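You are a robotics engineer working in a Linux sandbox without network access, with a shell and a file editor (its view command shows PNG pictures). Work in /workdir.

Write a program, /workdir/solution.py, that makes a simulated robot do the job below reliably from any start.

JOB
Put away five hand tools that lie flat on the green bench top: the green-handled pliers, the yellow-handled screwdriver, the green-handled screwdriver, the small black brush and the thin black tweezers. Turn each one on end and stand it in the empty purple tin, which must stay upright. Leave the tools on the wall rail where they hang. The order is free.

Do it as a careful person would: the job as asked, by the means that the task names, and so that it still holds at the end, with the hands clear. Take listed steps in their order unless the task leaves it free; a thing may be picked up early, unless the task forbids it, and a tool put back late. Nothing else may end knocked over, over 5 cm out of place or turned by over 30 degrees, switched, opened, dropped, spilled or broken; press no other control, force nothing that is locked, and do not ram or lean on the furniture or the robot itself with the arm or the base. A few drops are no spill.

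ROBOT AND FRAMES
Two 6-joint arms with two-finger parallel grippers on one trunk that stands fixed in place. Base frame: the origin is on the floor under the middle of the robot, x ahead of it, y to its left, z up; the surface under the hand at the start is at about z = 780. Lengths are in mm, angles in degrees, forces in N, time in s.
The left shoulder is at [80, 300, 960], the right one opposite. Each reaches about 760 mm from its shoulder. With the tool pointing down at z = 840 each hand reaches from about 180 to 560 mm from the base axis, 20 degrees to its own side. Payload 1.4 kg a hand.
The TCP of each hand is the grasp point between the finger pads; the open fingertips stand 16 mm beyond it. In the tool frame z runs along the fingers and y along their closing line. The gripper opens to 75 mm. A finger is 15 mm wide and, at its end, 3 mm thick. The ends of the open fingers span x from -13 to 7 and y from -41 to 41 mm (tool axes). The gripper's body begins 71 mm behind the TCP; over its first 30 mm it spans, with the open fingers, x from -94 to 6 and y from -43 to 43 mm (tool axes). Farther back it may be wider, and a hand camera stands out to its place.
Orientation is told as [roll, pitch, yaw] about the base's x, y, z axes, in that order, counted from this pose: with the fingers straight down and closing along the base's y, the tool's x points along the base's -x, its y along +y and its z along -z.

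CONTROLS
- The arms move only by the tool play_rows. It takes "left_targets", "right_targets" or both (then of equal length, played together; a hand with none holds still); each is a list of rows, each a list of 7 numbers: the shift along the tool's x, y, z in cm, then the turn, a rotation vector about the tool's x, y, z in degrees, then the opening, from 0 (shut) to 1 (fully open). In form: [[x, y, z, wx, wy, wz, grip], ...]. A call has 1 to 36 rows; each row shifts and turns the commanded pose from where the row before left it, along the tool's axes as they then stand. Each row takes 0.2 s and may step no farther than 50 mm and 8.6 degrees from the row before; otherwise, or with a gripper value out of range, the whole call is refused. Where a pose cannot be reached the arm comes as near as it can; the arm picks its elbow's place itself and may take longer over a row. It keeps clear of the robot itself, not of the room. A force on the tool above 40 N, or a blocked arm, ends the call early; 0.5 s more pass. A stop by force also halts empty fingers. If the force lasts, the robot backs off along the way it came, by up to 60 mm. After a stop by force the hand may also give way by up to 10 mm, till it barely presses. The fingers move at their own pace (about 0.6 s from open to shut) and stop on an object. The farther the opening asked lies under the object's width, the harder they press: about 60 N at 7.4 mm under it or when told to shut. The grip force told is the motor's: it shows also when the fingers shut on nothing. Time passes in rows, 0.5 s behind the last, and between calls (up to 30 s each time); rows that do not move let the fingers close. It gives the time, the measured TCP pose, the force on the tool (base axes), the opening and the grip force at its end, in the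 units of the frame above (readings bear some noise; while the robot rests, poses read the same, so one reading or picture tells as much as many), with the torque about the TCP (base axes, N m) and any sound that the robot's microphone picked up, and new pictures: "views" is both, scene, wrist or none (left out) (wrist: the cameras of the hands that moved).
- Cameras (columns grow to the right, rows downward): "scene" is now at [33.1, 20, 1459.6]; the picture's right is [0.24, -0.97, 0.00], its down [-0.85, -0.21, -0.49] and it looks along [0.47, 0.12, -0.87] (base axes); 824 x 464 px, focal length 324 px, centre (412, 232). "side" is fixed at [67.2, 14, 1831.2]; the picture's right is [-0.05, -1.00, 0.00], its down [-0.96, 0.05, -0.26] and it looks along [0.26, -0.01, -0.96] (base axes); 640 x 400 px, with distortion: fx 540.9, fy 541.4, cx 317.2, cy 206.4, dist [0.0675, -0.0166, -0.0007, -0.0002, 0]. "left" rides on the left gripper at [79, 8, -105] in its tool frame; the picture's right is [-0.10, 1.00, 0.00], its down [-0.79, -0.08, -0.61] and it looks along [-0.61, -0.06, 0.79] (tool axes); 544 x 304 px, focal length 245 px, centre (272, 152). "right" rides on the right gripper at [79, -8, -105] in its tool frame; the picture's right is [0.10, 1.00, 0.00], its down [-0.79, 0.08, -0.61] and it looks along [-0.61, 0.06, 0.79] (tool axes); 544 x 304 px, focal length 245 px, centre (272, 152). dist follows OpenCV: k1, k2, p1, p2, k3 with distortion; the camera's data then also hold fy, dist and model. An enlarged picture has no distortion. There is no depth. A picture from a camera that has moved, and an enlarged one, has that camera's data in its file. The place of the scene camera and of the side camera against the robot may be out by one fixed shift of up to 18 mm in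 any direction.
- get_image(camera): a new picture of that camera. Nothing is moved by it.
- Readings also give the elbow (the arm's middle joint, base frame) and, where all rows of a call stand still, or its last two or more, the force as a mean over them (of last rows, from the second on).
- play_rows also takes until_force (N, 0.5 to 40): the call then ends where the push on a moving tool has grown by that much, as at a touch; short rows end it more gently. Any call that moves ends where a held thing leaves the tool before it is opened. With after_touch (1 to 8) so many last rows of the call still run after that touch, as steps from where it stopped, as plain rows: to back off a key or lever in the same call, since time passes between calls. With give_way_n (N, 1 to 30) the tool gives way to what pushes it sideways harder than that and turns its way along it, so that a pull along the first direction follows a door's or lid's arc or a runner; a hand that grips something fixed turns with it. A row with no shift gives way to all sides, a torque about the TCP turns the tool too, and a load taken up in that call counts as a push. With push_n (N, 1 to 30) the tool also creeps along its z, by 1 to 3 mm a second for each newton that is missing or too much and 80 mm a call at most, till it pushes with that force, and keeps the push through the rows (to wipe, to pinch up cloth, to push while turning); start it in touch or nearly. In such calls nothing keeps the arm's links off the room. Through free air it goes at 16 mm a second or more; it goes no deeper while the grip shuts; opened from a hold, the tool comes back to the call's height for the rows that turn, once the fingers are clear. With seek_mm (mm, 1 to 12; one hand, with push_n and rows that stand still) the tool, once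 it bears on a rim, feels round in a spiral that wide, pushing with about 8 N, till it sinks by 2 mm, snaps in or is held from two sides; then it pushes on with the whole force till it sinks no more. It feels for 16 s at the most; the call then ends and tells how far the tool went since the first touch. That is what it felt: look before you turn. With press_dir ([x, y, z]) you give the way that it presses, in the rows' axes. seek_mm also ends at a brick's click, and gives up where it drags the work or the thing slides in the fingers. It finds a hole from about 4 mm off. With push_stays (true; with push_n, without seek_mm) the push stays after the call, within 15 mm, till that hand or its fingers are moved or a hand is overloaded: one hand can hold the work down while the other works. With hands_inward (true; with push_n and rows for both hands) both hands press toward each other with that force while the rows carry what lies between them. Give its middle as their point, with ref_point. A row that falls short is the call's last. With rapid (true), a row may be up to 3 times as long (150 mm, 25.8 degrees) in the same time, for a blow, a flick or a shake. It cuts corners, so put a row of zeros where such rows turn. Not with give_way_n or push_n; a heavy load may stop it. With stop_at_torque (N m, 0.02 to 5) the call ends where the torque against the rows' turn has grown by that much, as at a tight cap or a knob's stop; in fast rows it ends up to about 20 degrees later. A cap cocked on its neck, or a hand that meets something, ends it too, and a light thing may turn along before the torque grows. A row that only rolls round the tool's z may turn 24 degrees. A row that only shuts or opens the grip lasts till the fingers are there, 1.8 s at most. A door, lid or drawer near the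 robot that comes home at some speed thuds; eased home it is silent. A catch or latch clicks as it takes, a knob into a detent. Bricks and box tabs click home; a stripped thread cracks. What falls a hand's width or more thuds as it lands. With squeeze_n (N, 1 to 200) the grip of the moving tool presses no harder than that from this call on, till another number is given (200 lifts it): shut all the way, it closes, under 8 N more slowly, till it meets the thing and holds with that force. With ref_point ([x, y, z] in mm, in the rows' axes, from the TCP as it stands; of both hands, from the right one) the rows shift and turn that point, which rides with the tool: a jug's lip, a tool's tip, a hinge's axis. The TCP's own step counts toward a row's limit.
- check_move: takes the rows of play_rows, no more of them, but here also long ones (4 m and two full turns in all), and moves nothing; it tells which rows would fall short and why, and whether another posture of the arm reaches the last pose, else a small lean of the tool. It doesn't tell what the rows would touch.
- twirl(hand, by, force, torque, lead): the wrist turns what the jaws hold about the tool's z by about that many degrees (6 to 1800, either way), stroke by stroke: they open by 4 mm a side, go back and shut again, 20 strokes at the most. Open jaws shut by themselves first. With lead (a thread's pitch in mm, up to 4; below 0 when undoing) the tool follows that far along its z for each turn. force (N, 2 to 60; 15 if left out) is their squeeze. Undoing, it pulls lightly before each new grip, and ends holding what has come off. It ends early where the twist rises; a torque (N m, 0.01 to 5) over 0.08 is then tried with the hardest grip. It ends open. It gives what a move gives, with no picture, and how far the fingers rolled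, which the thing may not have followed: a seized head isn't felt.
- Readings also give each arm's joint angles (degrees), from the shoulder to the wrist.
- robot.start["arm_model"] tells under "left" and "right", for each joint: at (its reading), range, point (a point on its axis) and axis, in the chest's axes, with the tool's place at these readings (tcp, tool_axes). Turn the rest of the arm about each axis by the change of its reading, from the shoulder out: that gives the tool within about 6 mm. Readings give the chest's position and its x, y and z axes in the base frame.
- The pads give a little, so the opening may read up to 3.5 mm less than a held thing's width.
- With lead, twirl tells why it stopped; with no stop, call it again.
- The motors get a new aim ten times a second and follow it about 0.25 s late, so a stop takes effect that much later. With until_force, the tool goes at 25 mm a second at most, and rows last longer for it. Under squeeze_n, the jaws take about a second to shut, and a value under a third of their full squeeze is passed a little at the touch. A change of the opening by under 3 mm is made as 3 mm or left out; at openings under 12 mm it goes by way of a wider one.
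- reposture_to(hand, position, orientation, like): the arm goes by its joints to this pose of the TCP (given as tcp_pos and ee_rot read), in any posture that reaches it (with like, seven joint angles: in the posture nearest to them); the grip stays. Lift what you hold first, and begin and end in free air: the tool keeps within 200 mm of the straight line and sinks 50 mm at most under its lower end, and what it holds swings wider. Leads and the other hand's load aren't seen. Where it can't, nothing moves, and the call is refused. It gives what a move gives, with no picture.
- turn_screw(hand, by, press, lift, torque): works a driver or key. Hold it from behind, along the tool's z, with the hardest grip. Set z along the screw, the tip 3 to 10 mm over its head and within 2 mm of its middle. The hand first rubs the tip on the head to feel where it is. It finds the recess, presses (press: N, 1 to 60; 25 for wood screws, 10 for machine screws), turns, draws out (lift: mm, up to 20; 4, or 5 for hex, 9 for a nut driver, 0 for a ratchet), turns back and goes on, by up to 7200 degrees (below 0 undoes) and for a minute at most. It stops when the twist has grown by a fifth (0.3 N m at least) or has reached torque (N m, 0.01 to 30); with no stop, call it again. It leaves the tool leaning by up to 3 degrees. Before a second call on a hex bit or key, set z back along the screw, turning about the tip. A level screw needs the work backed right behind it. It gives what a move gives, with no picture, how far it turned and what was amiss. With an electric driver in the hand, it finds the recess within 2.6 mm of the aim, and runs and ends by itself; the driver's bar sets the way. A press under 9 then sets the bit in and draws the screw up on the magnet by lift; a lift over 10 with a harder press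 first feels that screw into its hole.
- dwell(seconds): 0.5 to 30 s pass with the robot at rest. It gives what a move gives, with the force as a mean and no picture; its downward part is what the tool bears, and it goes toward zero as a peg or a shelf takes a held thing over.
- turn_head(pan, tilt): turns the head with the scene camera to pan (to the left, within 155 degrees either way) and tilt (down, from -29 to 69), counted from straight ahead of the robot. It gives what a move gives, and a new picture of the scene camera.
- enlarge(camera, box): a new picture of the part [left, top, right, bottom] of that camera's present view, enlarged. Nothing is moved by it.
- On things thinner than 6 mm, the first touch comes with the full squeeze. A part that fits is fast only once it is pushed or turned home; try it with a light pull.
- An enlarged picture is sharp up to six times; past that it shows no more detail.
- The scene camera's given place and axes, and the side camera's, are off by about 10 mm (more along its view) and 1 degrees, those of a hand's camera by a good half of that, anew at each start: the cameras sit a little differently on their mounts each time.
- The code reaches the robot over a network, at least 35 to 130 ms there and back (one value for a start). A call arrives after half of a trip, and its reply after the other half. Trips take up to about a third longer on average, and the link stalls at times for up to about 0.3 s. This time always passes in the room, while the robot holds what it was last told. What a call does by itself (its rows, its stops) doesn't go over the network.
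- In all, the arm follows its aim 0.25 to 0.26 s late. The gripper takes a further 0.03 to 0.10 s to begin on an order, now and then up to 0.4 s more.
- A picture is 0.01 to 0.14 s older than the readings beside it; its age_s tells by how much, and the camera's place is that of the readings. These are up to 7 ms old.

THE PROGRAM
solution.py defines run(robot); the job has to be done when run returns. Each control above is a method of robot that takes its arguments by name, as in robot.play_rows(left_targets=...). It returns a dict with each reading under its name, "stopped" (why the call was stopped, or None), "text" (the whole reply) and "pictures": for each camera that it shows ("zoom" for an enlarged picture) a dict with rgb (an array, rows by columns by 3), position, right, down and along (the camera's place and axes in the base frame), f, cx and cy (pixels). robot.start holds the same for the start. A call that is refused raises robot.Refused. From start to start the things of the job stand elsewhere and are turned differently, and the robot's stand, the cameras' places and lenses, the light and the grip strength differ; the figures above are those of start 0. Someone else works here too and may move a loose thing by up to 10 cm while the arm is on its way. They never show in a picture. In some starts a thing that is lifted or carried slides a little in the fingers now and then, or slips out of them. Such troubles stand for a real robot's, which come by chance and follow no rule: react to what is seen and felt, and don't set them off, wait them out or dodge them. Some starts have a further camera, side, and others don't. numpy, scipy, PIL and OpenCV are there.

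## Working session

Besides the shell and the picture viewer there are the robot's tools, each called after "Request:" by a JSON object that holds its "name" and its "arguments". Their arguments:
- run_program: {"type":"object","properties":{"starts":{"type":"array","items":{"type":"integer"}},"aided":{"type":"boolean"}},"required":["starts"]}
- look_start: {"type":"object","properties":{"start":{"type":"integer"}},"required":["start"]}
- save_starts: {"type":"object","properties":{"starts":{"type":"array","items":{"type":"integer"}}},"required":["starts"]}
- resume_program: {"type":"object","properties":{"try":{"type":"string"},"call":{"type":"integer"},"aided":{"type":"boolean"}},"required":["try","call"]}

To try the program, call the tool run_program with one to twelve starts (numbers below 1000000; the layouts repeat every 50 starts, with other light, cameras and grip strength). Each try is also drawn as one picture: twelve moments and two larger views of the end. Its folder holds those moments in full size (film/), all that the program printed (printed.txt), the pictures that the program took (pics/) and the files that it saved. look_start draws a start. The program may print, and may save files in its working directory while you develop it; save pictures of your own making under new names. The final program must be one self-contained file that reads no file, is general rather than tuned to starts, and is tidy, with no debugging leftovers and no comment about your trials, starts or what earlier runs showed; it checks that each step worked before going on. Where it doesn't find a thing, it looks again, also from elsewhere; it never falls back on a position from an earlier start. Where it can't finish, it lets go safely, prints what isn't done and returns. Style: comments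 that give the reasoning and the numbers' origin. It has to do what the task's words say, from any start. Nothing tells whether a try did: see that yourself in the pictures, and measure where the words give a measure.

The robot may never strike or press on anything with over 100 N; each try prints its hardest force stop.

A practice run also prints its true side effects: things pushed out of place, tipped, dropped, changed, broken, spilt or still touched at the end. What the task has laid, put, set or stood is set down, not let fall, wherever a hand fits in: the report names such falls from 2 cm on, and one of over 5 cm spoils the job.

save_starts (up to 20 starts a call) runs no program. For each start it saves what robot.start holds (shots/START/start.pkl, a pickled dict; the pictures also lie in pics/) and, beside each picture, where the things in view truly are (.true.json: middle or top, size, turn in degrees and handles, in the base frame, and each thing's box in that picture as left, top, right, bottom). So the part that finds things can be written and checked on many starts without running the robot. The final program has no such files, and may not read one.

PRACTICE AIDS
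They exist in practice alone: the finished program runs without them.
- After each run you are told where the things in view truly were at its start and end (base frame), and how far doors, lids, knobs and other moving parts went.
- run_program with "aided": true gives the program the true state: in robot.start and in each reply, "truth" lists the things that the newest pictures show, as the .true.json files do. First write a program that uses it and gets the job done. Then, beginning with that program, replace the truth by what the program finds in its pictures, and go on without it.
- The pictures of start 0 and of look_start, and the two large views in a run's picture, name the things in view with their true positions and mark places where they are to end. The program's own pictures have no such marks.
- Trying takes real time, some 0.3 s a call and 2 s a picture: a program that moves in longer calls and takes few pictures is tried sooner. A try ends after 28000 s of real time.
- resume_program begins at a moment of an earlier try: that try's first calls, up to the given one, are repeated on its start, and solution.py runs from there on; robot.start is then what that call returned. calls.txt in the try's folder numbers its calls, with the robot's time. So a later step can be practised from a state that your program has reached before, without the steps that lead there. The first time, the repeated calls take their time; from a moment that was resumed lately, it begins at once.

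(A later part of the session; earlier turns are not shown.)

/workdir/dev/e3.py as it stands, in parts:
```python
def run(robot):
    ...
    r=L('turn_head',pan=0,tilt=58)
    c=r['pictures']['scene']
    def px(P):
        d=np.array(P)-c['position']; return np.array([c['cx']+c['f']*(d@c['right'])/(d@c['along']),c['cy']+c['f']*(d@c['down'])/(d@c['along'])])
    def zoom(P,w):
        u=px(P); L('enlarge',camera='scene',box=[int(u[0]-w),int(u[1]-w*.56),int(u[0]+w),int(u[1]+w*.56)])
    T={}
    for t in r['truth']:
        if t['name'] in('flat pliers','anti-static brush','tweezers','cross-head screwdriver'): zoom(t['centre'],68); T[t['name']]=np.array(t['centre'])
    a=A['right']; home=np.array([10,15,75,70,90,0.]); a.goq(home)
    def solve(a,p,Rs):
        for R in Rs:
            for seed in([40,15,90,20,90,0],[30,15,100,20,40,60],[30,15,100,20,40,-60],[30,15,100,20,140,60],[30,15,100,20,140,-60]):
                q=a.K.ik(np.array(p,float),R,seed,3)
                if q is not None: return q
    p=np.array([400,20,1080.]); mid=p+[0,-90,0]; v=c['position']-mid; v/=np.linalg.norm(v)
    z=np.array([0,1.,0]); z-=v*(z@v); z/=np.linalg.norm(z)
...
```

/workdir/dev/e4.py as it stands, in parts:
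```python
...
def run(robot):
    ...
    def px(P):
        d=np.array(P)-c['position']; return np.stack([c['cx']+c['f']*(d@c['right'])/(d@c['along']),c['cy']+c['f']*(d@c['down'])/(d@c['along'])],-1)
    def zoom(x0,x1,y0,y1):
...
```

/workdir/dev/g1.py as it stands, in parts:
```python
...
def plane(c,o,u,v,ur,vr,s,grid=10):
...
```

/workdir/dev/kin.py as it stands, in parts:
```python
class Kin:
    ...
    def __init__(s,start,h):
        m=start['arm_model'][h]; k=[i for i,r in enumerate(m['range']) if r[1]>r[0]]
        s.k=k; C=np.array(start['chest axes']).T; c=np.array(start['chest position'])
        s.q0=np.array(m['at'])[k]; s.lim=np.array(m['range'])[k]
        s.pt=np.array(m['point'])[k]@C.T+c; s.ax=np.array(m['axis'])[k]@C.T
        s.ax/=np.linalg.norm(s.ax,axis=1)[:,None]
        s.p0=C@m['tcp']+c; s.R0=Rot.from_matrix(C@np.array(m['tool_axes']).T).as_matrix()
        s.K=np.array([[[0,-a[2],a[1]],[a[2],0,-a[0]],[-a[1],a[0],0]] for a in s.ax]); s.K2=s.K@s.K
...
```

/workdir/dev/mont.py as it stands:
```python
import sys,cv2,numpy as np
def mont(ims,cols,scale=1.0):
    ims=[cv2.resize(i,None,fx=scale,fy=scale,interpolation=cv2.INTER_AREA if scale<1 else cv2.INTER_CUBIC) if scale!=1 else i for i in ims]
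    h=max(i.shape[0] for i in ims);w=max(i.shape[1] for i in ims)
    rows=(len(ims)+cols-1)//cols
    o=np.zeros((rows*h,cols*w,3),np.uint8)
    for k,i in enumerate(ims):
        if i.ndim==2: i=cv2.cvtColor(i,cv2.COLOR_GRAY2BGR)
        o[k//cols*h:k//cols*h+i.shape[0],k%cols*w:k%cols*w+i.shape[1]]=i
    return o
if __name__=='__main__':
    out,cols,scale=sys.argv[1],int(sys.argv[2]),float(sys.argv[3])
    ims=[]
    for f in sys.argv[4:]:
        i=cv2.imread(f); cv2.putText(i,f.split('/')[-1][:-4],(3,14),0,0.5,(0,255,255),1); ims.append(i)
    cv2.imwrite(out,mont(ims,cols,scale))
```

View /workdir/v/a.png

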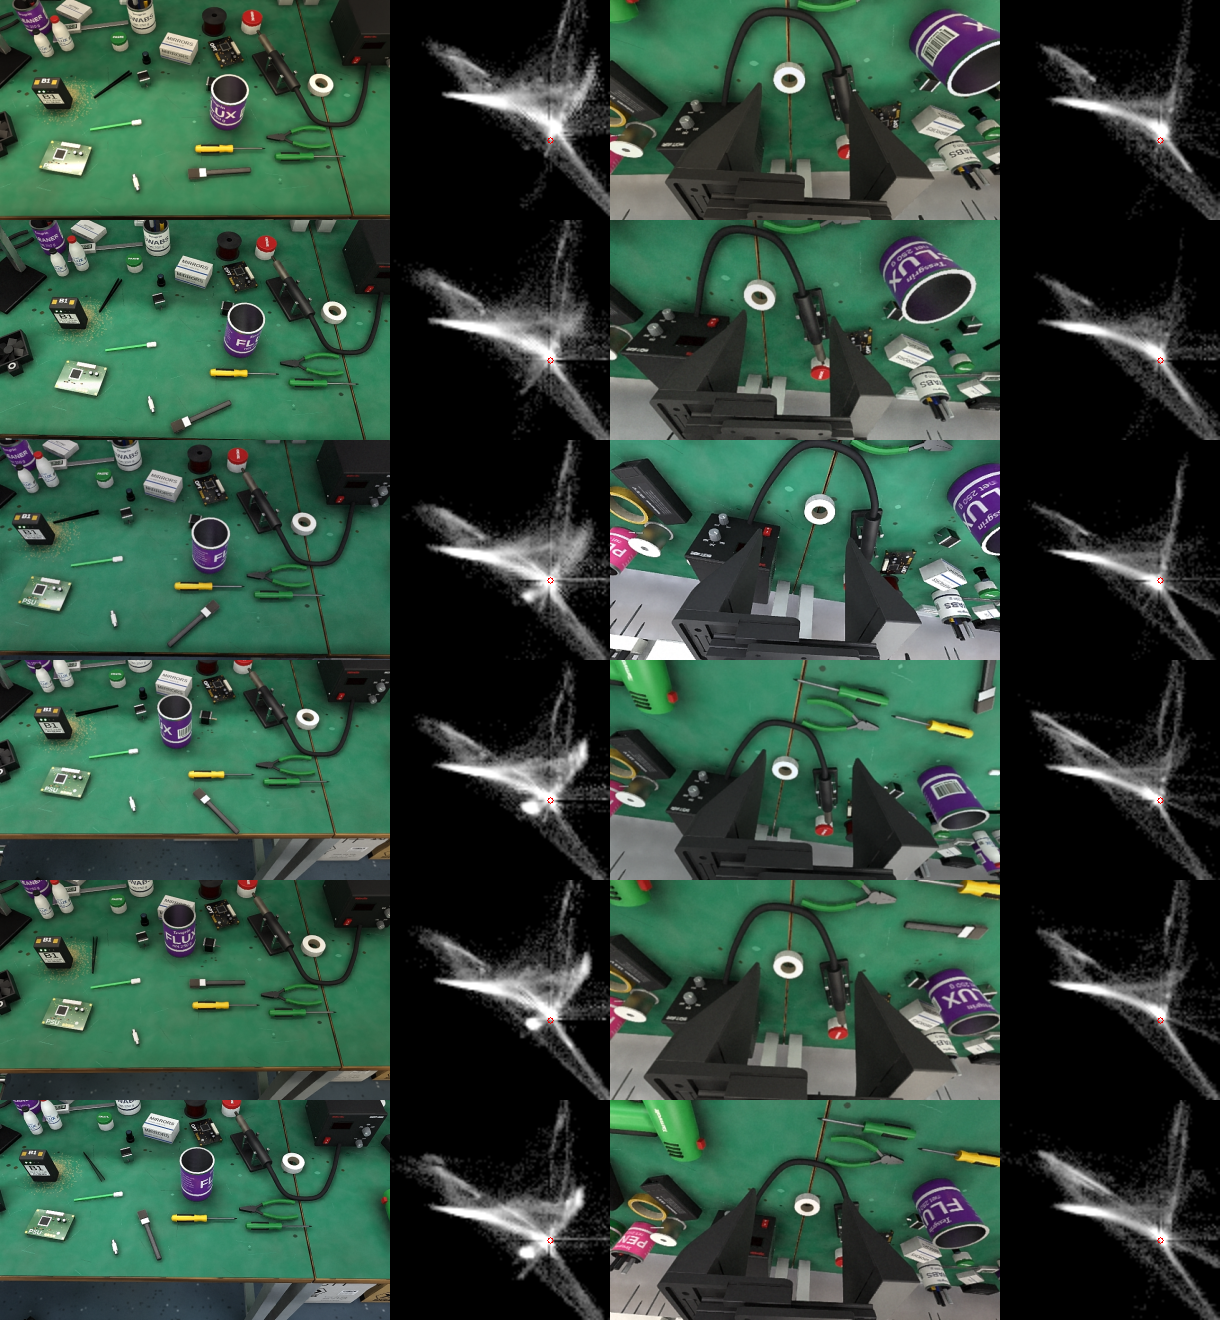

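```bash
mkdir -p /workdir/src && cd /workdir/src && cat > p1_base.py <<'E'
"""Stand five hand tools in the purple tin.

The arms' readings are out by millimetres and degrees, so the program first
matches the hand cameras against the head camera's map of the bench and fits a
model of those errors.  Then, tool by tool, it finds the tool, takes it near
one end, turns it upright, looks how it hangs in the fingers, lowers it to the
floor of the tin and lets it lean on the far rim, so that the near side stays
free for the next one.  Lengths are in mm, angles in degrees, forces in N.
"""
import itertools
from functools import cached_property

import cv2
import numpy as np
from scipy import ndimage

BENCH = 780.0                       # height of the bench top, as the job gives it
NEAR, FAR, SIDE = 160, 800, 480     # the part of the bench that the hands can get at
TIN_RADIUS, TIN_BORE = 40.0, 36.0   # the tin's outside and inside, measured in pictures
RIM, FLOOR = BENCH + 115, BENCH + 3
X, Y, Z = np.eye(3)
DOWNWARD = np.diag([-1.0, 1.0, -1.0])   # tool axes at roll = pitch = yaw = 0


class Trouble(Exception):
    """A step did not work; the caller looks again and tries anew."""


# ---------------------------------------------------------------- geometry

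def unit(v):
    return v / np.linalg.norm(v)


def turn(vector):
    """Rotation matrix of a rotation vector in degrees."""
    return cv2.Rodrigues(np.radians(np.asarray(vector, float)))[0]


def rotation_vector(matrix):
    return np.degrees(cv2.Rodrigues(np.ascontiguousarray(matrix))[0].ravel())


def cross(u, v):
    return np.array([u[1] * v[2] - u[2] * v[1], u[2] * v[0] - u[0] * v[2], u[0] * v[1] - u[1] * v[0]])


def angle_about(axis, u, v):
    """The turn about a unit axis that takes u towards v."""
    return np.degrees(np.arctan2(axis @ cross(u, v), u @ v - (axis @ u) * (axis @ v)))


def frame(axes=np.eye(3), origin=(0, 0, 0)):
    pose = np.eye(4)
    pose[:3, :3], pose[:3, 3] = axes, origin
    return pose


def nudge(x):
    """Pose of a shift x[:3] and a rotation vector x[3:]."""
    return frame(turn(x[3:]), x[:3])


def shifted(pose, by):
    return frame(pose[:3, :3], pose[:3, 3] + by)


def carry(pose, points):
    return np.asarray(points, float) @ pose[:3, :3].T + pose[:3, 3]


def disc(radius):
    return cv2.getStructuringElement(cv2.MORPH_ELLIPSE, (2 * radius + 1,) * 2)


def grow(mask, radius):
    """Dilates a mask, or erodes it for a radius below zero."""
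    change = cv2.dilate if radius > 0 else cv2.erode
    return change(mask.astype(np.uint8), disc(abs(radius))) > 0


def blur(image, sigma):
    return cv2.GaussianBlur(image.astype(np.float32), (0, 0), sigma)


def climb(score, x, steps, halvings=4):
    """Pattern search for the top of score; rows of steps are the directions."""
    x, steps = np.array(x, float), np.array(steps, float)
    best = score(x)
    for _ in range(halvings):
        for _ in range(12):
            before = best
            for step in (*steps, *-steps):
                trial = score(x + step)
                if trial > best:
                    best, x = trial, x + step
            if best == before:
                break
        steps = steps / 2
    return x, best


# ---------------------------------------------------------------- the arm's joints

class Chain:
    """Kinematics of one arm, from the axes that robot.start tells."""

    def __init__(self, start, side):
        model = start["arm_model"][side]
        chest = frame(np.array(start["chest axes"]).T, start["chest position"])
        self.real = [i for i, (low, high) in enumerate(model["range"]) if high > low]
        self.zero = np.array(model["at"])[self.real]
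        self.low, self.high = np.array(model["range"])[self.real].T
        self.points = carry(chest, model["point"])[self.real]
        self.axes = np.array([unit(chest[:3, :3] @ model["axis"][i]) for i in self.real])
        self.home = chest @ frame(turn(rotation_vector(np.array(model["tool_axes"]).T)), model["tcp"])
        # The last two axes meet at right angles; that point is the wrist.
        self.wrist = self.points[4] + self.axes[4] * (self.axes[4] @ (self.points[5] - self.points[4]))

    def links(self, q):
        """How far each link is carried from its place at the start."""
        moves, move = [], np.eye(4)
        for point, axis, angle in zip(self.points, self.axes, q - self.zero):
            rotation = turn(axis * angle)
            move = move @ frame(rotation, point - rotation @ point)
            moves.append(move)
        return moves

    def forward(self, q):
        return self.links(q)[-1] @ self.home

    def inverse(self, pose):
        """Joint angles for a pose, elbow up, or None if it is too far away.

        The wrist lies in the plane of the three parallel axes, which gives the
        base joint; the roll axis then gives the wrist's yaw and pitch, and what
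        is left is a triangle of upper arm and forearm."""
        base, pitch, yaw, roll = self.axes[[0, 1, 4, 5]]
        foot, shoulder, elbow, knuckle = self.points[:4]
        move = pose @ np.linalg.inv(self.home)
        wrist = carry(move, self.wrist)
        swing = angle_about(base, self.wrist - foot, wrist - foot)
        back = turn(-swing * base)
        wrist, rest = foot + back @ (wrist - foot), back @ move[:3, :3]
        aim, level = rest @ roll, unit(roll - pitch * (roll @ pitch))
        across = np.clip(aim @ pitch, -1, 1)
        yawed = across * pitch + np.sqrt(1 - across ** 2) * level
        sway, tilt = angle_about(yaw, roll, yawed), angle_about(pitch, yawed, aim)
        spin = angle_about(roll, yaw, turn(-sway * yaw) @ turn(-tilt * pitch) @ rest @ yaw)
        reach = wrist - turn(tilt * pitch) @ (self.wrist - knuckle) - shoulder
        upper, fore = elbow - shoulder, knuckle - elbow
        cosine = (reach @ reach - upper @ upper - fore @ fore) / (2 * np.sqrt((upper @ upper) * (fore @ fore)))
        if abs(cosine) >= 1:
            return None
        bent = angle_about(pitch, upper, fore)
        bend = np.copysign(np.degrees(np.arccos(cosine)), bent) - bent
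        lift = angle_about(pitch, upper + turn(bend * pitch) @ fore, reach)
        return self.zero + [swing, lift, bend, (tilt - lift - bend + 180) % 360 - 180, sway, spin]

    def loads(self, q):
        """The hand's weight on each joint, as a lever in metres."""
        moves = self.links(q)
        weight = carry(moves[-1] @ self.home, (-40, 0, -90))    # middle of the gripper's body
        return np.array([cross(weight - carry(m, p), -Z) @ (m[:3, :3] @ a)
                         for m, p, a in zip(moves, self.points, self.axes)]) / 1000


# ---------------------------------------------------------------- pictures

class View:
    """One picture with its camera.  pose is the best known place of that camera."""

    def __init__(self, picture):
        self.rgb = picture["rgb"]
        # The given centre counts from the picture's corner, OpenCV from the first pixel's middle.
        self.lens = np.array([[picture["f"], 0, picture["cx"] - 0.5],
                              [0, picture.get("fy", picture["f"]), picture["cy"] - 0.5], [0, 0, 1]])
        if "dist" in picture:
            self.rgb = cv2.undistort(self.rgb, self.lens, np.array(picture["dist"], float))
        axes = np.column_stack([picture["right"], picture["down"], picture["along"]])
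        self.read = self.pose = frame(turn(rotation_vector(axes)), picture["position"])
        self.shape = self.rgb.shape[:2]
        self.open = np.ones(self.shape, bool)       # pixels that the robot itself does not hide

    def project(self, points, pose=None):
        pose = self.pose if pose is None else pose
        rays = (np.asarray(points, float) - pose[:3, 3]) @ pose[:3, :3] @ self.lens.T
        return rays[..., :2] / np.maximum(rays[..., 2:], 1.0)

    def on_bench(self, pixels, pose=None):
        pose = self.pose if pose is None else pose
        rays = np.column_stack([pixels, np.ones(len(pixels))]) @ np.linalg.inv(self.lens).T @ pose[:3, :3].T
        return pose[:3, 3] + rays * ((BENCH - pose[2, 3]) / rays[:, 2])[:, None]

    def plan(self, image, height=BENCH, cell=1):
        """An image of this camera laid on a level plane; rows run along x, columns along y."""
        corner = np.array([NEAR, -SIDE, height]) - self.pose[:3, 3]
        warp = self.lens @ self.pose[:3, :3].T @ np.column_stack([cell * Y, cell * X, corner])
        rows, columns = (FAR - NEAR) // cell, 2 * SIDE // cell
        laid = cv2.warpPerspective(image.astype(np.float32), warp, (columns, rows),
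                                   flags=cv2.INTER_LINEAR | cv2.WARP_INVERSE_MAP)
        laid[np.add.outer(warp[2, 1] * np.arange(rows), warp[2, 0] * np.arange(columns)) < 1 - warp[2, 2]] = 0
        return laid

    def sample(self, mask, points):
        """A mask's values behind points; False outside the picture."""
        u, v = np.rint(self.project(points)).astype(int).T
        inside = (u >= 0) & (v >= 0) & (u < self.shape[1]) & (v < self.shape[0])
        return inside & mask[v * inside, u * inside]

    def draw(self, solids):
        """Mask of convex solids, each given by its corners."""
        mask = np.zeros(self.shape, np.uint8)
        for corners in solids:
            cv2.fillConvexPoly(mask, cv2.convexHull(np.rint(self.project(corners)).astype(np.int32)), 1)
        return mask > 0

    @cached_property
    def colours(self):
        """Masks of colour classes.

        In logarithms of colour ratios the bench lies on a line, blue = 0.3 red,
        whatever the glare and shade; the green grips lie 0.3 off it.  Tint and
        brightness are counted from the bench's own, which takes out the cast."""
        log = np.log(blur(self.rgb, 0.7) + 6)
        light, red, blue = log[..., 1], log[..., 0] - log[..., 1], log[..., 2] - log[..., 1]
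        tint = blue - 0.3 * red
        mat = (red < -0.45) & (light > 4) & (tint > -0.25)
        if mat.sum() > 200:
            tint, light = tint - np.median(tint[mat]), light - np.median(light[mat])
        else:
            light = light - np.log(130)
        black = light < -0.85
        greenish = (red < -0.3) & ~black
        grip = greenish & (tint < -0.14)
        yellow = ~greenish & (blue < -0.5) & (light > -0.1)
        purple = (red > 0.12) & (blue > 0.3)
        grey = ~(greenish | yellow | purple)
        return {"bench": greenish & ~grip, "green": grip, "yellow": yellow, "purple": purple, "grey": grey,
                "dark": grey & (light < -0.35), "white": grey & (light > 0.15)}

    @cached_property
    def bare(self):
        """Bench, with the stains, crumbs and seams on it: marks under 7 mm are nothing to bump into."""
        distance = (self.pose[2, 3] - BENCH) / max(0.7, -self.pose[2, 2])
        radius = max(1, round(3.2 * self.lens[0, 0] / distance))
        return grow(grow(self.colours["bench"], radius), -radius)
E
cat > p2_calib.py <<'E'


# ---------------------------------------------------------------- self-calibration

# The points of the open fingers as the hand camera sees them, in the tool frame.
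FINGERTIPS = np.array([[7.0, -39.0, 16.0], [7.0, 39.0, 16.0]])


def hand_solids(opening):
    """Fingers, slide and camera as convex solids in the tool frame, from side views of the hand."""
    profile = ((16, -5, 3), (0, -18, 8), (-24, -42, 16), (-46, -72, 24), (-71, -94, 24))    # z, back edge, thickness
    solids = [[(x, side * (opening / 2 + y), z) for z, back, thick in pair for x in (back, 7) for y in (0, thick)]
              for side in (-1, 1) for pair in zip(profile, profile[1:])]
    boxes = [((-94, -60), (side * opening / 2, side * (opening / 2 + 24)), (-46, -71)) for side in (-1, 1)]
    boxes += [((-94, 7), (-46, 46), (-66, -90)), ((-76, -12), (-32, 32), (-90, -165)),
              ((66, 99), (-20, 20), (-105, -138))]
    return [np.array(s, float) for s in solids] + [np.array(list(itertools.product(*b)), float) for b in boxes]


def texture(view, fine):
    """Band-passed plan of a picture, and where it counts.

    The coarse one is ruled by the things on the bench.  The fine one keeps the
    bench's own mottling and marks alone, since these truly lie in its plane."""
    usable = view.plan(view.open & view.bare if fine else view.open) > 0.99
    rows, columns = np.ogrid[NEAR:FAR, -SIDE:SIDE]
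    x, y, z = view.pose[:3, 3]
    usable &= np.hypot(rows - x, columns - y) < 1.5 * (z - BENCH)       # no grazing sight
    usable = grow(usable, -4)
    light = np.log(view.plan(view.rgb[..., 1]) + 10) * usable
    sharp, soft = (blur(light, s) / (blur(usable, s) + 1e-4) for s in (1.3, 6))
    return np.tanh((sharp - soft) * usable / (0.03 if fine else 0.12)), usable


def match_patches(plan, usable, chart, search, stride, half=24):
    """Pairs of bench points: where patches of a plan lie, and where the chart has them."""
    padded = cv2.copyMakeBorder(chart, search, search, search, search, cv2.BORDER_CONSTANT)
    cover = cv2.blur(usable.astype(np.float32), (2 * half, 2 * half))
    pairs = []
    for i, j in itertools.product(range(half, plan.shape[0] - half, stride), range(half, plan.shape[1] - half, stride)):
        if cover[i, j] < 0.5:
            continue
        fit = cv2.matchTemplate(padded[i - half:i + half + 2 * search, j - half:j + half + 2 * search],
                                plan[i - half:i + half, j - half:j + half], cv2.TM_CCOEFF_NORMED)
        _, top, _, (u, v) = cv2.minMaxLoc(fit)
        if 0.3 < top < 0.999 and min(u, v) > 0 and max(u, v) < 2 * search:
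            di, dj = ((b - a) / (2 * (2 * top - a - b) + 1e-9)      # top of a parabola
                      for a, b in ((fit[v - 1, u], fit[v + 1, u]), (fit[v, u - 1], fit[v, u + 1])))
            pairs.append((i, j, i + v + di - search, j + u + dj - search))
    return np.array(pairs).reshape(-1, 4) + (NEAR, -SIDE, NEAR, -SIDE)


def slopes(function, x, columns):
    """Value and forward-difference Jacobian of a function, for the given columns."""
    value = function(x)
    jacobian = np.zeros((len(value), len(x)))
    for column in columns:
        ahead = x.copy()
        ahead[column] += 0.01
        jacobian[:, column] = (function(ahead) - value) / 0.01
    return value, jacobian


class Calibration:
    """Where the head camera, the hands and their cameras truly are.

    x holds the head camera's error (6), and for each arm the joints' offsets
    (6), the camera's error on its mount (6), the joints' sag under the hand's
    weight (6) and their play (6).  SPREAD is how large each may be, after the
    figures in the robot's description."""

    SPREAD = np.concatenate([[14] * 3, [1] * 3] + 2 * [[1.5] * 6, [5] * 3, [1.2] * 3, [1.5] * 6, [0.25] * 6])

    def __init__(self, start):
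        self.x = np.zeros(len(self.SPREAD))
        self.chains = {side: Chain(start, side) for side in ("left", "right")}
        self.blocks = {"left": slice(6, 30), "right": slice(30, 54)}
        self.mounts, self.sightings, self.tips = {}, [], {}
        self.tiles = self.charts = self.charted = None

    def error(self, side, loads, x=None):
        offset, _, sag, play = (self.x if x is None else x)[self.blocks[side]].reshape(4, 6)
        return offset + sag * loads + play * np.tanh(loads / 0.01)

    def hand(self, side, q):
        """True pose of the tool frame at joint readings q."""
        chain = self.chains[side]
        return chain.forward(q + self.error(side, chain.loads(q)))

    def joints(self, side, pose, margin=4):
        """Readings that put the tool frame at a pose, or None if there are none within the limits."""
        chain = self.chains[side]
        q = chain.inverse(pose)
        if q is None:
            return None
        q = q - self.error(side, chain.loads(q))
        return q if (q > chain.low + margin).all() and (q < chain.high - margin).all() else None

    def mount(self, side, x=None):
        return self.mounts[side] @ nudge((self.x if x is None else x)[self.blocks[side]][6:12])

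    def head(self, read, x=None):
        x = self.x if x is None else x
        return frame(turn(x[3:6]) @ read[:3, :3], read[:3, 3] + x[:3])

    def chart(self, tiles):
        """Joins the head camera's pictures to the two charts that hand pictures are matched with."""
        self.charted, self.charts = tiles[0], []
        for fine in (False, True):
            plans = [texture(tile, fine) for tile in tiles]
            self.charts.append(sum(p for p, _ in plans) / np.maximum(1, sum(u.astype(np.float32) for _, u in plans)))
        self.chart_pose = self.charted.pose

    def register(self, view, rough):
        """Pixels of a hand picture, with the chart's points that they show; None if they do not agree."""
        first, x = view.pose, np.zeros(6)
        random = np.random.default_rng(0)
        spread = np.array([14, 14, 10, 4, 4, 4.0])

        def moved(x):
            return frame(turn(x[3:]) @ first[:3, :3], first[:3, 3] + x[:3])

        # Each stage: fine texture or not, search range, spacing of patches, tolerance.
        stages = ((False, 56, 24, 7.0), (False, 14, 22, 3.0))[0 if rough else 2:] + ((True, 9, 20, 1.5), (True, 4, 18, 1.2))
        for fine, search, stride, tolerance in stages:
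            view.pose = self.to_chart(moved(x))
            pairs = match_patches(*texture(view, fine), self.charts[fine], search, stride)
            if len(pairs) < 8:
                view.pose = first
                return None
            pixels = view.project(np.column_stack([pairs[:, :2], np.full(len(pairs), BENCH)]))
            miss, jacobian = slopes(lambda x: (view.on_bench(pixels, self.to_chart(moved(x)))[:, :2]
                                               - pairs[:, 2:]).ravel(), x, range(6))
            prior = np.diag((tolerance / 2 / spread) ** 2)

            def solve(rows):
                part = jacobian[rows]
                step = -np.linalg.solve(part.T @ part + prior, part.T @ miss[rows] + prior @ x)
                return step, np.linalg.norm((miss + jacobian @ step).reshape(-1, 2), axis=1)

            trials = [solve((2 * random.choice(len(pairs), 3)[:, None] + (0, 1)).ravel()) for _ in range(120)]
            step, gaps = max(trials, key=lambda t: np.maximum(0, 1 - (t[1] / tolerance) ** 2).sum())
            for _ in range(3):
                step, gaps = solve(np.repeat(gaps < tolerance, 2))
            x = x + step
        view.pose = first
        good = np.flatnonzero(gaps < tolerance)
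        if len(good) < max(30, 0.45 * len(pairs)):
            return None
        good = good[::1 + len(good) // 60]
        points = np.column_stack([pairs[good, 2:], np.full(len(good), BENCH)])
        return pixels[good], self.charted.project(points, self.chart_pose)

    def to_chart(self, pose):
        """The charts were drawn with the head camera as it was read; this moves a pose to their frame."""
        corners = np.array([[300, -200, BENCH], [300, 200, BENCH], [600, 200, BENCH], [600, -200, BENCH]])
        drawn = self.charted.on_bench(self.charted.project(corners, self.head(self.charted.read)), self.chart_pose)
        fit = cv2.estimateAffinePartial2D(corners[:, :2], drawn[:, :2], ransacReprojThreshold=50)[0]
        scale = np.hypot(*fit[:, 0])
        rotation = turn(Z * np.degrees(np.arctan2(fit[1, 0], fit[0, 0])))
        place = (*(fit @ (*pose[:2, 3], 1)), BENCH + scale * (pose[2, 3] - BENCH))
        return frame(rotation @ pose[:3, :3], place)

    def learn(self, side, q, view):
        """Takes in a hand picture; tells whether it could be matched."""
        match = self.register(view, rough=sum(s[0] == side for s in self.sightings) < 3)
        if match is not None:
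            self.sightings.append((side, q, self.chains[side].loads(q), view, *match))
            self.fit()
        return match is not None

    def find_fingertips(self, side, views):
        """The fingers are what is never green while the bench passes behind them."""
        never = blur(np.mean([v.colours["bench"] | v.colours["green"] for v in views], axis=0) == 0, 0.6) > 0.5
        _, labels = cv2.connectedComponents(never.astype(np.uint8))
        tips = []
        for tip in FINGERTIPS:
            root = views[0].project(tip * (1, 1.2, 1) + (-10, 0, -45), self.mounts[side])     # well inside the finger
            guess = views[0].project(tip, self.mounts[side])
            u, v = np.rint(root).astype(int)
            rows, columns = np.nonzero(labels == labels[v, u])
            near = np.hypot(columns - guess[0], rows - guess[1]) < 45
            if not never[v, u] or not near.any():
                raise Trouble(f"the {side} hand's fingers were not made out")
            top = rows[near].min()
            tips.append((columns[near & (rows <= top + 1)].mean(), top - 0.5))
        self.tips[side] = (views[0], np.array(tips))
        self.fit()

    def fit(self):
        """Gauss-Newton on all matches so far, with the spreads as priors."""
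        def sighting(x, side, q, loads, view, pixels, chart_pixels):
            camera = self.chains[side].forward(q + self.error(side, loads, x)) @ self.mount(side, x)
            points = self.charted.on_bench(chart_pixels, self.head(self.charted.read, x))
            # Neighbouring patches share their errors, so a picture counts as 12 points good to a pixel.
            return (view.project(points, camera) - pixels).ravel() * np.sqrt(12 / len(pixels))

        def fingertips(x, side, view, pixels):
            return (view.project(FINGERTIPS, self.mount(side, x)) - pixels).ravel() / 0.4

        terms = [(sighting, s) for s in self.sightings] + [(fingertips, (s, *t)) for s, t in self.tips.items()]
        for _ in range(3):
            normal, pull = np.diag(self.SPREAD ** -2.0), self.x / self.SPREAD ** 2
            for function, data in terms:
                miss, jacobian = slopes(lambda x: function(x, *data), self.x, np.r_[:6, self.blocks[data[0]]])
                normal, pull = normal + jacobian.T @ jacobian, pull + jacobian.T @ miss
            step = np.linalg.solve(normal, pull)
            self.x = self.x - step
            if np.abs(step / self.SPREAD).max() < 0.15:
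                break
E
cat > p3_things.py <<'E'


# ---------------------------------------------------------------- the things and how to find them

def bar(colour, *sections, round_=False):
    """Convex pieces between sections (place along the tool, place across it, half width, half height)."""
    angles = np.radians(np.arange(0, 360, 45))
    ring = np.column_stack([np.cos(angles), np.sin(angles)]) if round_ else np.array([(1, 1), (1, -1), (-1, -1), (-1, 1)])
    rings = [np.column_stack([np.full(len(ring), s), ring * (wide, high) + (across, 0)])
             for s, across, wide, high in sections]
    return [(colour, np.vstack(pair)) for pair in zip(rings, rings[1:])]


def mirrored(pieces):
    return pieces + [(colour, corners * (1, -1, 1)) for colour, corners in pieces]


class Tool:
    """A hand tool.  Its frame has x along it from the end that stays up in the tin, and z up as it lies.

    Outlines were measured in enlarged pictures.  grips lists (place along x,
    width there): the first is for standing it up, the others for moving it."""

    def __init__(self, name, pieces, axis_height, grips, lane):
        self.name, self.pieces, self.axis_height, self.grips, self.lane = name, pieces, axis_height, grips, lane
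        self.corners = np.vstack([corners for _, corners in pieces])
        self.length = self.corners[:, 0].max()
        self.colours = sorted({colour for colour, _ in pieces})
        spine = []
        for _, corners in pieces:
            first, last = (half.mean(axis=0) for half in np.split(corners, 2))
            spine.append(np.linspace(first, last, 2 + int(last[0] - first[0]) // 5))
        self.spine = np.vstack(spine)

    def lying(self, x, y, heading):
        """Pose on the bench with its middle at x, y."""
        return frame(turn(Z * heading), (x, y, BENCH + self.axis_height)) @ frame(origin=-X * self.length / 2)


def screwdriver(colour, lane):
    pieces = (bar("grey", (88, 0, 2, 2), (161, 0, 1.7, 1.7), round_=True)
              + bar(colour, (0, 0, 6, 6), (13, 0, 9, 9), (88, 0, 9, 9), round_=True))
    return Tool(f"{colour}-handled screwdriver", pieces, 9, ((20, 20), (45, 20), (75, 18)), lane)


def make_tools():
    """In the order of putting away: short before long, so that the hand passes above what stands in the tin."""
    tweezers = mirrored(bar("dark", (0, 0.7, 0.8, 4), (120, 4.6, 0.8, 4)))
    brush = (bar("grey", (0, 0, 5.5, 4), (100, 0, 5.5, 4)) + bar("grey", (115, 0, 11, 4), (140, 0, 11, 4))
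             + bar("white", (100, 0, 9.5, 4), (115, 0, 9.5, 4)))
    pliers = (bar("grey", (0, 0, 2.5, 3), (29, 0, 8.5, 4.5), (43, 0, 7, 4.5))
              + mirrored(bar("grey", (43, 3, 3, 2.5), (59, 14, 3, 2.5)))
              + mirrored(bar("green", *[(s, y, 5.5, 5.5) for s, y in
                                        ((59, 14), (85, 22.5), (112, 25.5), (135, 23.5), (147, 21))], round_=True)))
    return [Tool("tweezers", tweezers, 4, ((10, 4), (35, 6), (60, 7), (90, 10)), (-8, 20)),
            Tool("brush", brush, 5.5, ((15, 11), (50, 11), (85, 11)), (-12, -14)),
            Tool("pliers", pliers, 5.5, ((19, 15), (36, 18)), (-6, 0)),
            screwdriver("green", (-22, 8)), screwdriver("yellow", (-22, -8))]


class Outline:
    """Scores poses of a tool by the colours that its outline covers in a picture."""

    def __init__(self, tool, view, around, margin, before=None):
        """before: an older picture of the same camera; what had the colour already is no evidence."""
        self.tool, self.view = tool, view
        pixels = view.project(carry(around, tool.corners))
        depth = np.linalg.norm(carry(around, X * tool.length / 2) - view.pose[:3, 3])
        self.scale = view.lens[0, 0] / depth
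        self.corner = np.clip(pixels.min(axis=0) - margin * self.scale, 0, np.array(view.shape[::-1]) - 2).astype(int)
        end = np.clip(pixels.max(axis=0) + margin * self.scale, self.corner + 2, view.shape[::-1]).astype(int)
        window = np.s_[self.corner[1]:end[1], self.corner[0]:end[0]]
        self.open, self.bench = view.open[window], view.colours["bench"][window]
        self.votes = []
        for colour in tool.colours:
            votes = np.where(view.colours[colour][window], 1.0, np.where(self.bench, -1.0, -0.2))
            if before is not None:
                warp = view.lens @ view.read[:3, :3].T @ before.read[:3, :3] @ np.linalg.inv(before.lens)
                old = cv2.warpPerspective(before.colours[colour].astype(np.uint8), warp, view.shape[::-1])
                votes[(votes > 0) & (old[window] > 0)] = 0
            self.votes.append((votes * self.open).astype(np.float32))
        self.splits = np.cumsum([len(corners) for _, corners in tool.pieces])[:-1]

    def masks(self, pose):
        pixels = np.rint(8 * (self.view.project(carry(pose, self.tool.corners)) - self.corner)).astype(np.int32)
        masks = [np.zeros(self.open.shape, np.uint8) for _ in self.votes]
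        for (colour, _), corners in zip(self.tool.pieces, np.split(pixels, self.splits)):
            cv2.fillConvexPoly(masks[self.tool.colours.index(colour)], cv2.convexHull(corners), 1, shift=3)
        return masks

    def score(self, pose):
        """Area that agrees less area that does not, in square millimetres."""
        return sum(cv2.mean(votes, mask)[0] * cv2.countNonZero(mask)
                   for votes, mask in zip(self.votes, self.masks(pose))) / self.scale ** 2

    def tally(self, pose):
        """Areas within the outline that speak for and against the pose."""
        votes = np.concatenate([votes[mask > 0] for votes, mask in zip(self.votes, self.masks(pose))])
        return (votes > 0).sum() / self.scale ** 2, (votes < 0).sum() / self.scale ** 2

    def likeness(self, pose):
        """From 0 to 1: every colour is in its place, and there is bench all round."""
        masks = [mask > 0 for mask in self.masks(pose)]
        shares = [(votes[mask & self.open] > 0).mean() for votes, mask in zip(self.votes, masks)
                  if (mask & self.open).sum() > 12]
        whole = np.any(masks, axis=0)
        rim = grow(whole, round(8 * self.scale)) & ~grow(whole, round(3 * self.scale) + 1) & self.open
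        if not shares or not rim.any():
            return 0.0
        return float(np.prod(shares) ** (1 / len(shares)) * self.bench[rim].mean())


def settle_tool(tool, view, place, reach=4.0):
    """Refines a place (x, y, heading) on the bench; gives it with its likeness."""
    outline = Outline(tool, view, tool.lying(*place), 12 + 4 * reach)
    along = turn(Z * place[2])
    steps = [(*along[:2, 0], 0), (*along[:2, 1], 0), (0, 0, 1), (*along[:2, 1], 0.9), (*along[:2, 1], -0.9)]
    place, _ = climb(lambda p: outline.score(tool.lying(*p)), place, reach * np.array(steps), 2 + int(np.log2(reach) + 1))
    return place, outline.likeness(tool.lying(*place))


def search_tool(tool, view, cell=2):
    """The likeliest place of a tool in a picture and its likeness: a sweep of top views, then the outline."""
    height = BENCH + tool.axis_height
    plans = {c: view.plan(view.colours[c] & view.open, height, cell) for c in (*tool.colours, "bench")}
    half = int(tool.length / 2 + 14) // cell
    best = np.zeros(plans["bench"].shape, np.float32)
    headings = np.zeros(best.shape)
    for heading in range(0, 360, 5):
        pose = frame(turn(Z * heading)) @ frame(origin=-X * tool.length / 2)
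        stamps = {c: np.zeros((2 * half + 1,) * 2, np.uint8) for c in tool.colours}
        for colour, corners in tool.pieces:
            cells = np.rint(8 * (carry(pose, corners)[:, 1::-1] / cell + half)).astype(np.int32)
            cv2.fillConvexPoly(stamps[colour], cv2.convexHull(cells), 1, shift=3)
        whole = np.any(list(stamps.values()), axis=0)
        stamps["bench"] = grow(whole, 5) & ~grow(whole, 3)
        shares = {c: np.maximum(0, cv2.filter2D(plans[c], -1, stamp / stamp.sum(), borderType=cv2.BORDER_CONSTANT))
                  for c, stamp in stamps.items()}
        fit = shares.pop("bench") * np.prod(list(shares.values()), axis=0) ** (1 / len(tool.colours))
        headings[fit > best] = heading
        best = np.maximum(best, fit)
    found = []
    for _ in range(4):
        i, j = np.unravel_index(best.argmax(), best.shape)
        best[max(0, i - 12):i + 13, max(0, j - 12):j + 13] = 0
        found += [settle_tool(tool, view, (NEAR + cell * i, cell * j - SIDE, headings[i, j] + flip)) for flip in (0, 180)]
    return max(found, key=lambda f: f[1])


def circle(centre, radius, height, count=48):
    angles = np.linspace(0, 2 * np.pi, count, endpoint=False)
    return np.column_stack([centre[0] + radius * np.cos(angles), centre[1] + radius * np.sin(angles),
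                            np.full(count, height)])


def search_tin(view):
    """Middle of the upright, open purple tin, or None: a bright ring at rim height on a purple wall."""
    bright = view.plan(view.colours["white"] & view.open, RIM)
    radius = np.hypot(*np.ogrid[-50:51, -50:51])
    band = (TIN_RADIUS + TIN_BORE) / 2
    ring, inside = np.abs(radius - band) < 1.6, np.abs(radius - band + 6) < 1.6
    fit = cv2.filter2D(bright, -1, ring / ring.sum() - inside / inside.sum())
    light = blur(view.rgb.min(axis=2), 0.8)

    def contrast(centre):
        """The rim is the bright line between its two edges."""
        rim, inner, outer = (ndimage.map_coordinates(light, view.project(circle(centre, band + r, RIM, 120)).T[::-1], order=1)
                             for r in (0, -3, 3))
        return np.clip(2 * rim - inner - outer, -150, 300).mean()

    for _ in range(4):
        _, top, _, (j, i) = cv2.minMaxLoc(fit)
        if top < 0.3:
            break
        fit[max(0, i - 20):i + 21, max(0, j - 20):j + 21] = 0
        centre, _ = climb(contrast, (NEAR + i, j - SIDE), np.eye(2))
        wall = np.vstack([circle(centre, TIN_RADIUS, BENCH + h) for h in range(10, 100, 10)])
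        facing = (wall[:, :2] - centre) @ unit(view.pose[:2, 3] - centre) > 0.4 * TIN_RADIUS
        shown = view.sample(view.open, wall[facing])
        if view.sample(view.colours["purple"], wall[facing][shown]).sum() >= 0.25 * shown.sum():
            return centre
    return None
E
cd ../dev; cat > load.py <<'E'
import glob,pickle,time,sys
exec(''.join(open(f).read() for f in sorted(glob.glob('/workdir/src/p*.py'))))
from mont import mont
np.set_printoptions(suppress=True,precision=1,linewidth=200)
def dec(c): return {**c,'rgb':cv2.imdecode(c['rgb'],1)[...,::-1].copy()}
def tool_pose(r,h):
    a=r[h+'_ee_rot']; return frame(turn(Z*a[2])@turn(Y*a[1])@turn(X*a[0])@DOWNWARD,r[h+'_tcp_pos'])
E
cat > t2.py <<'E'
from load import *
ims=[]
for s in map(int,sys.argv[1:]):
    log=pickle.load(open(f'../runs/005_start{s}/log.pkl','rb')); st=log[0][2]
    C=Calibration(st); Zs=[View(dec(r['pictures']['zoom'])) for n,kw,r in log if n=='enlarge']
    t=time.time(); C.chart(Zs[:4]); print('== start',s,'chart %.1fs'%(time.time()-t))
    K=C.chains['left']; q=np.array([20,30,70,50,60,-40.]); assert np.abs(K.inverse(K.forward(q))-q).max()<0.2,K.inverse(K.forward(q))
    for h in('left','right'):
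        V=[];t=time.time();ok=[]
        for n,kw,r in [l for l in log if l[0]=='play_rows' and h in l[2]['pictures']][:6]:
            v=View(dec(r['pictures'][h])); q=np.array(r[h+'_joint angles'])[K.real]
            C.mounts.setdefault(h,np.linalg.inv(C.chains[h].forward(q))@v.read)
            v.pose=C.hand(h,q)@C.mount(h)
            o=v.pose; v.pose=C.mount(h); v.open=~grow(v.draw(hand_solids(75)[:-2]),22); v.pose=o
            ok.append(int(C.learn(h,q,v))); V.append(v)
        x0=C.x.copy(); C.find_fingertips(h,V)
        print(h,ok,'%.1fs'%(time.time()-t),'tips',C.tips[h][1].ravel(),'before',V[0].project(FINGERTIPS,C.mount(h,x0)).ravel(),'mount',C.x[C.blocks[h]][6:12])
    print('head',C.x[:6])
    truth={}
    for n,kw,r in log[:9]:
        for th in r.get('truth',[]): truth[(th['name'],tuple(th['centre']))]=th
    ov=Zs[4]; ov.pose=C.head(ov.read); im=ov.rgb[...,::-1].copy()
    t=time.time(); c=search_tin(ov); tt=[th['centre'][:2] for th in truth.values() if th['name']=='tool tin'][0]; print('tin',c,c-tt,'%.1fs'%(time.time()-t))
    for T in make_tools():
        t=time.time(); p,l=search_tool(T,ov); d=min((p[:2]-th['centre'][:2] for th in truth.values() if T.name.split()[-1] in th['name'] and 'size' in th),key=np.linalg.norm)
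        print(T.name,p,'%.2f'%l,d,'%.1fs'%(time.time()-t))
        for _,c in T.pieces: cv2.polylines(im,[cv2.convexHull(np.rint(ov.project(carry(T.lying(*p),c))).astype(np.int32))],True,(0,0,255))
    ims.append(im)
    pickle.dump((C.x,C.mounts),open(f'/tmp/cal{s}.pkl','wb'))
cv2.imwrite('../v/a.png',mont(ims,2))
E
timeout 550 python3 t2.py 0 4 5 7 8 15
```

```text
== start 0 chart 0.2sTraceback (most recent call last):
  File "/workdir/dev/t2.py", line 15, in <module>
    ok.append(int(C.learn(h,q,v))); V.append(v)
                  ~~~~~~~^^^^^^^
  File "<string>", line 413, in learn
  File "<string>", line 373, in register
  File "<string>", line 405, in to_chart
cv2.error: OpenCV(4.12.0) /io/opencv/modules/calib3d/src/ptsetreg.cpp:1108: error: (-215:Assertion failed) count >= 0 && to.checkVector(2) == count in function 'estimateAffinePartial2D'
```

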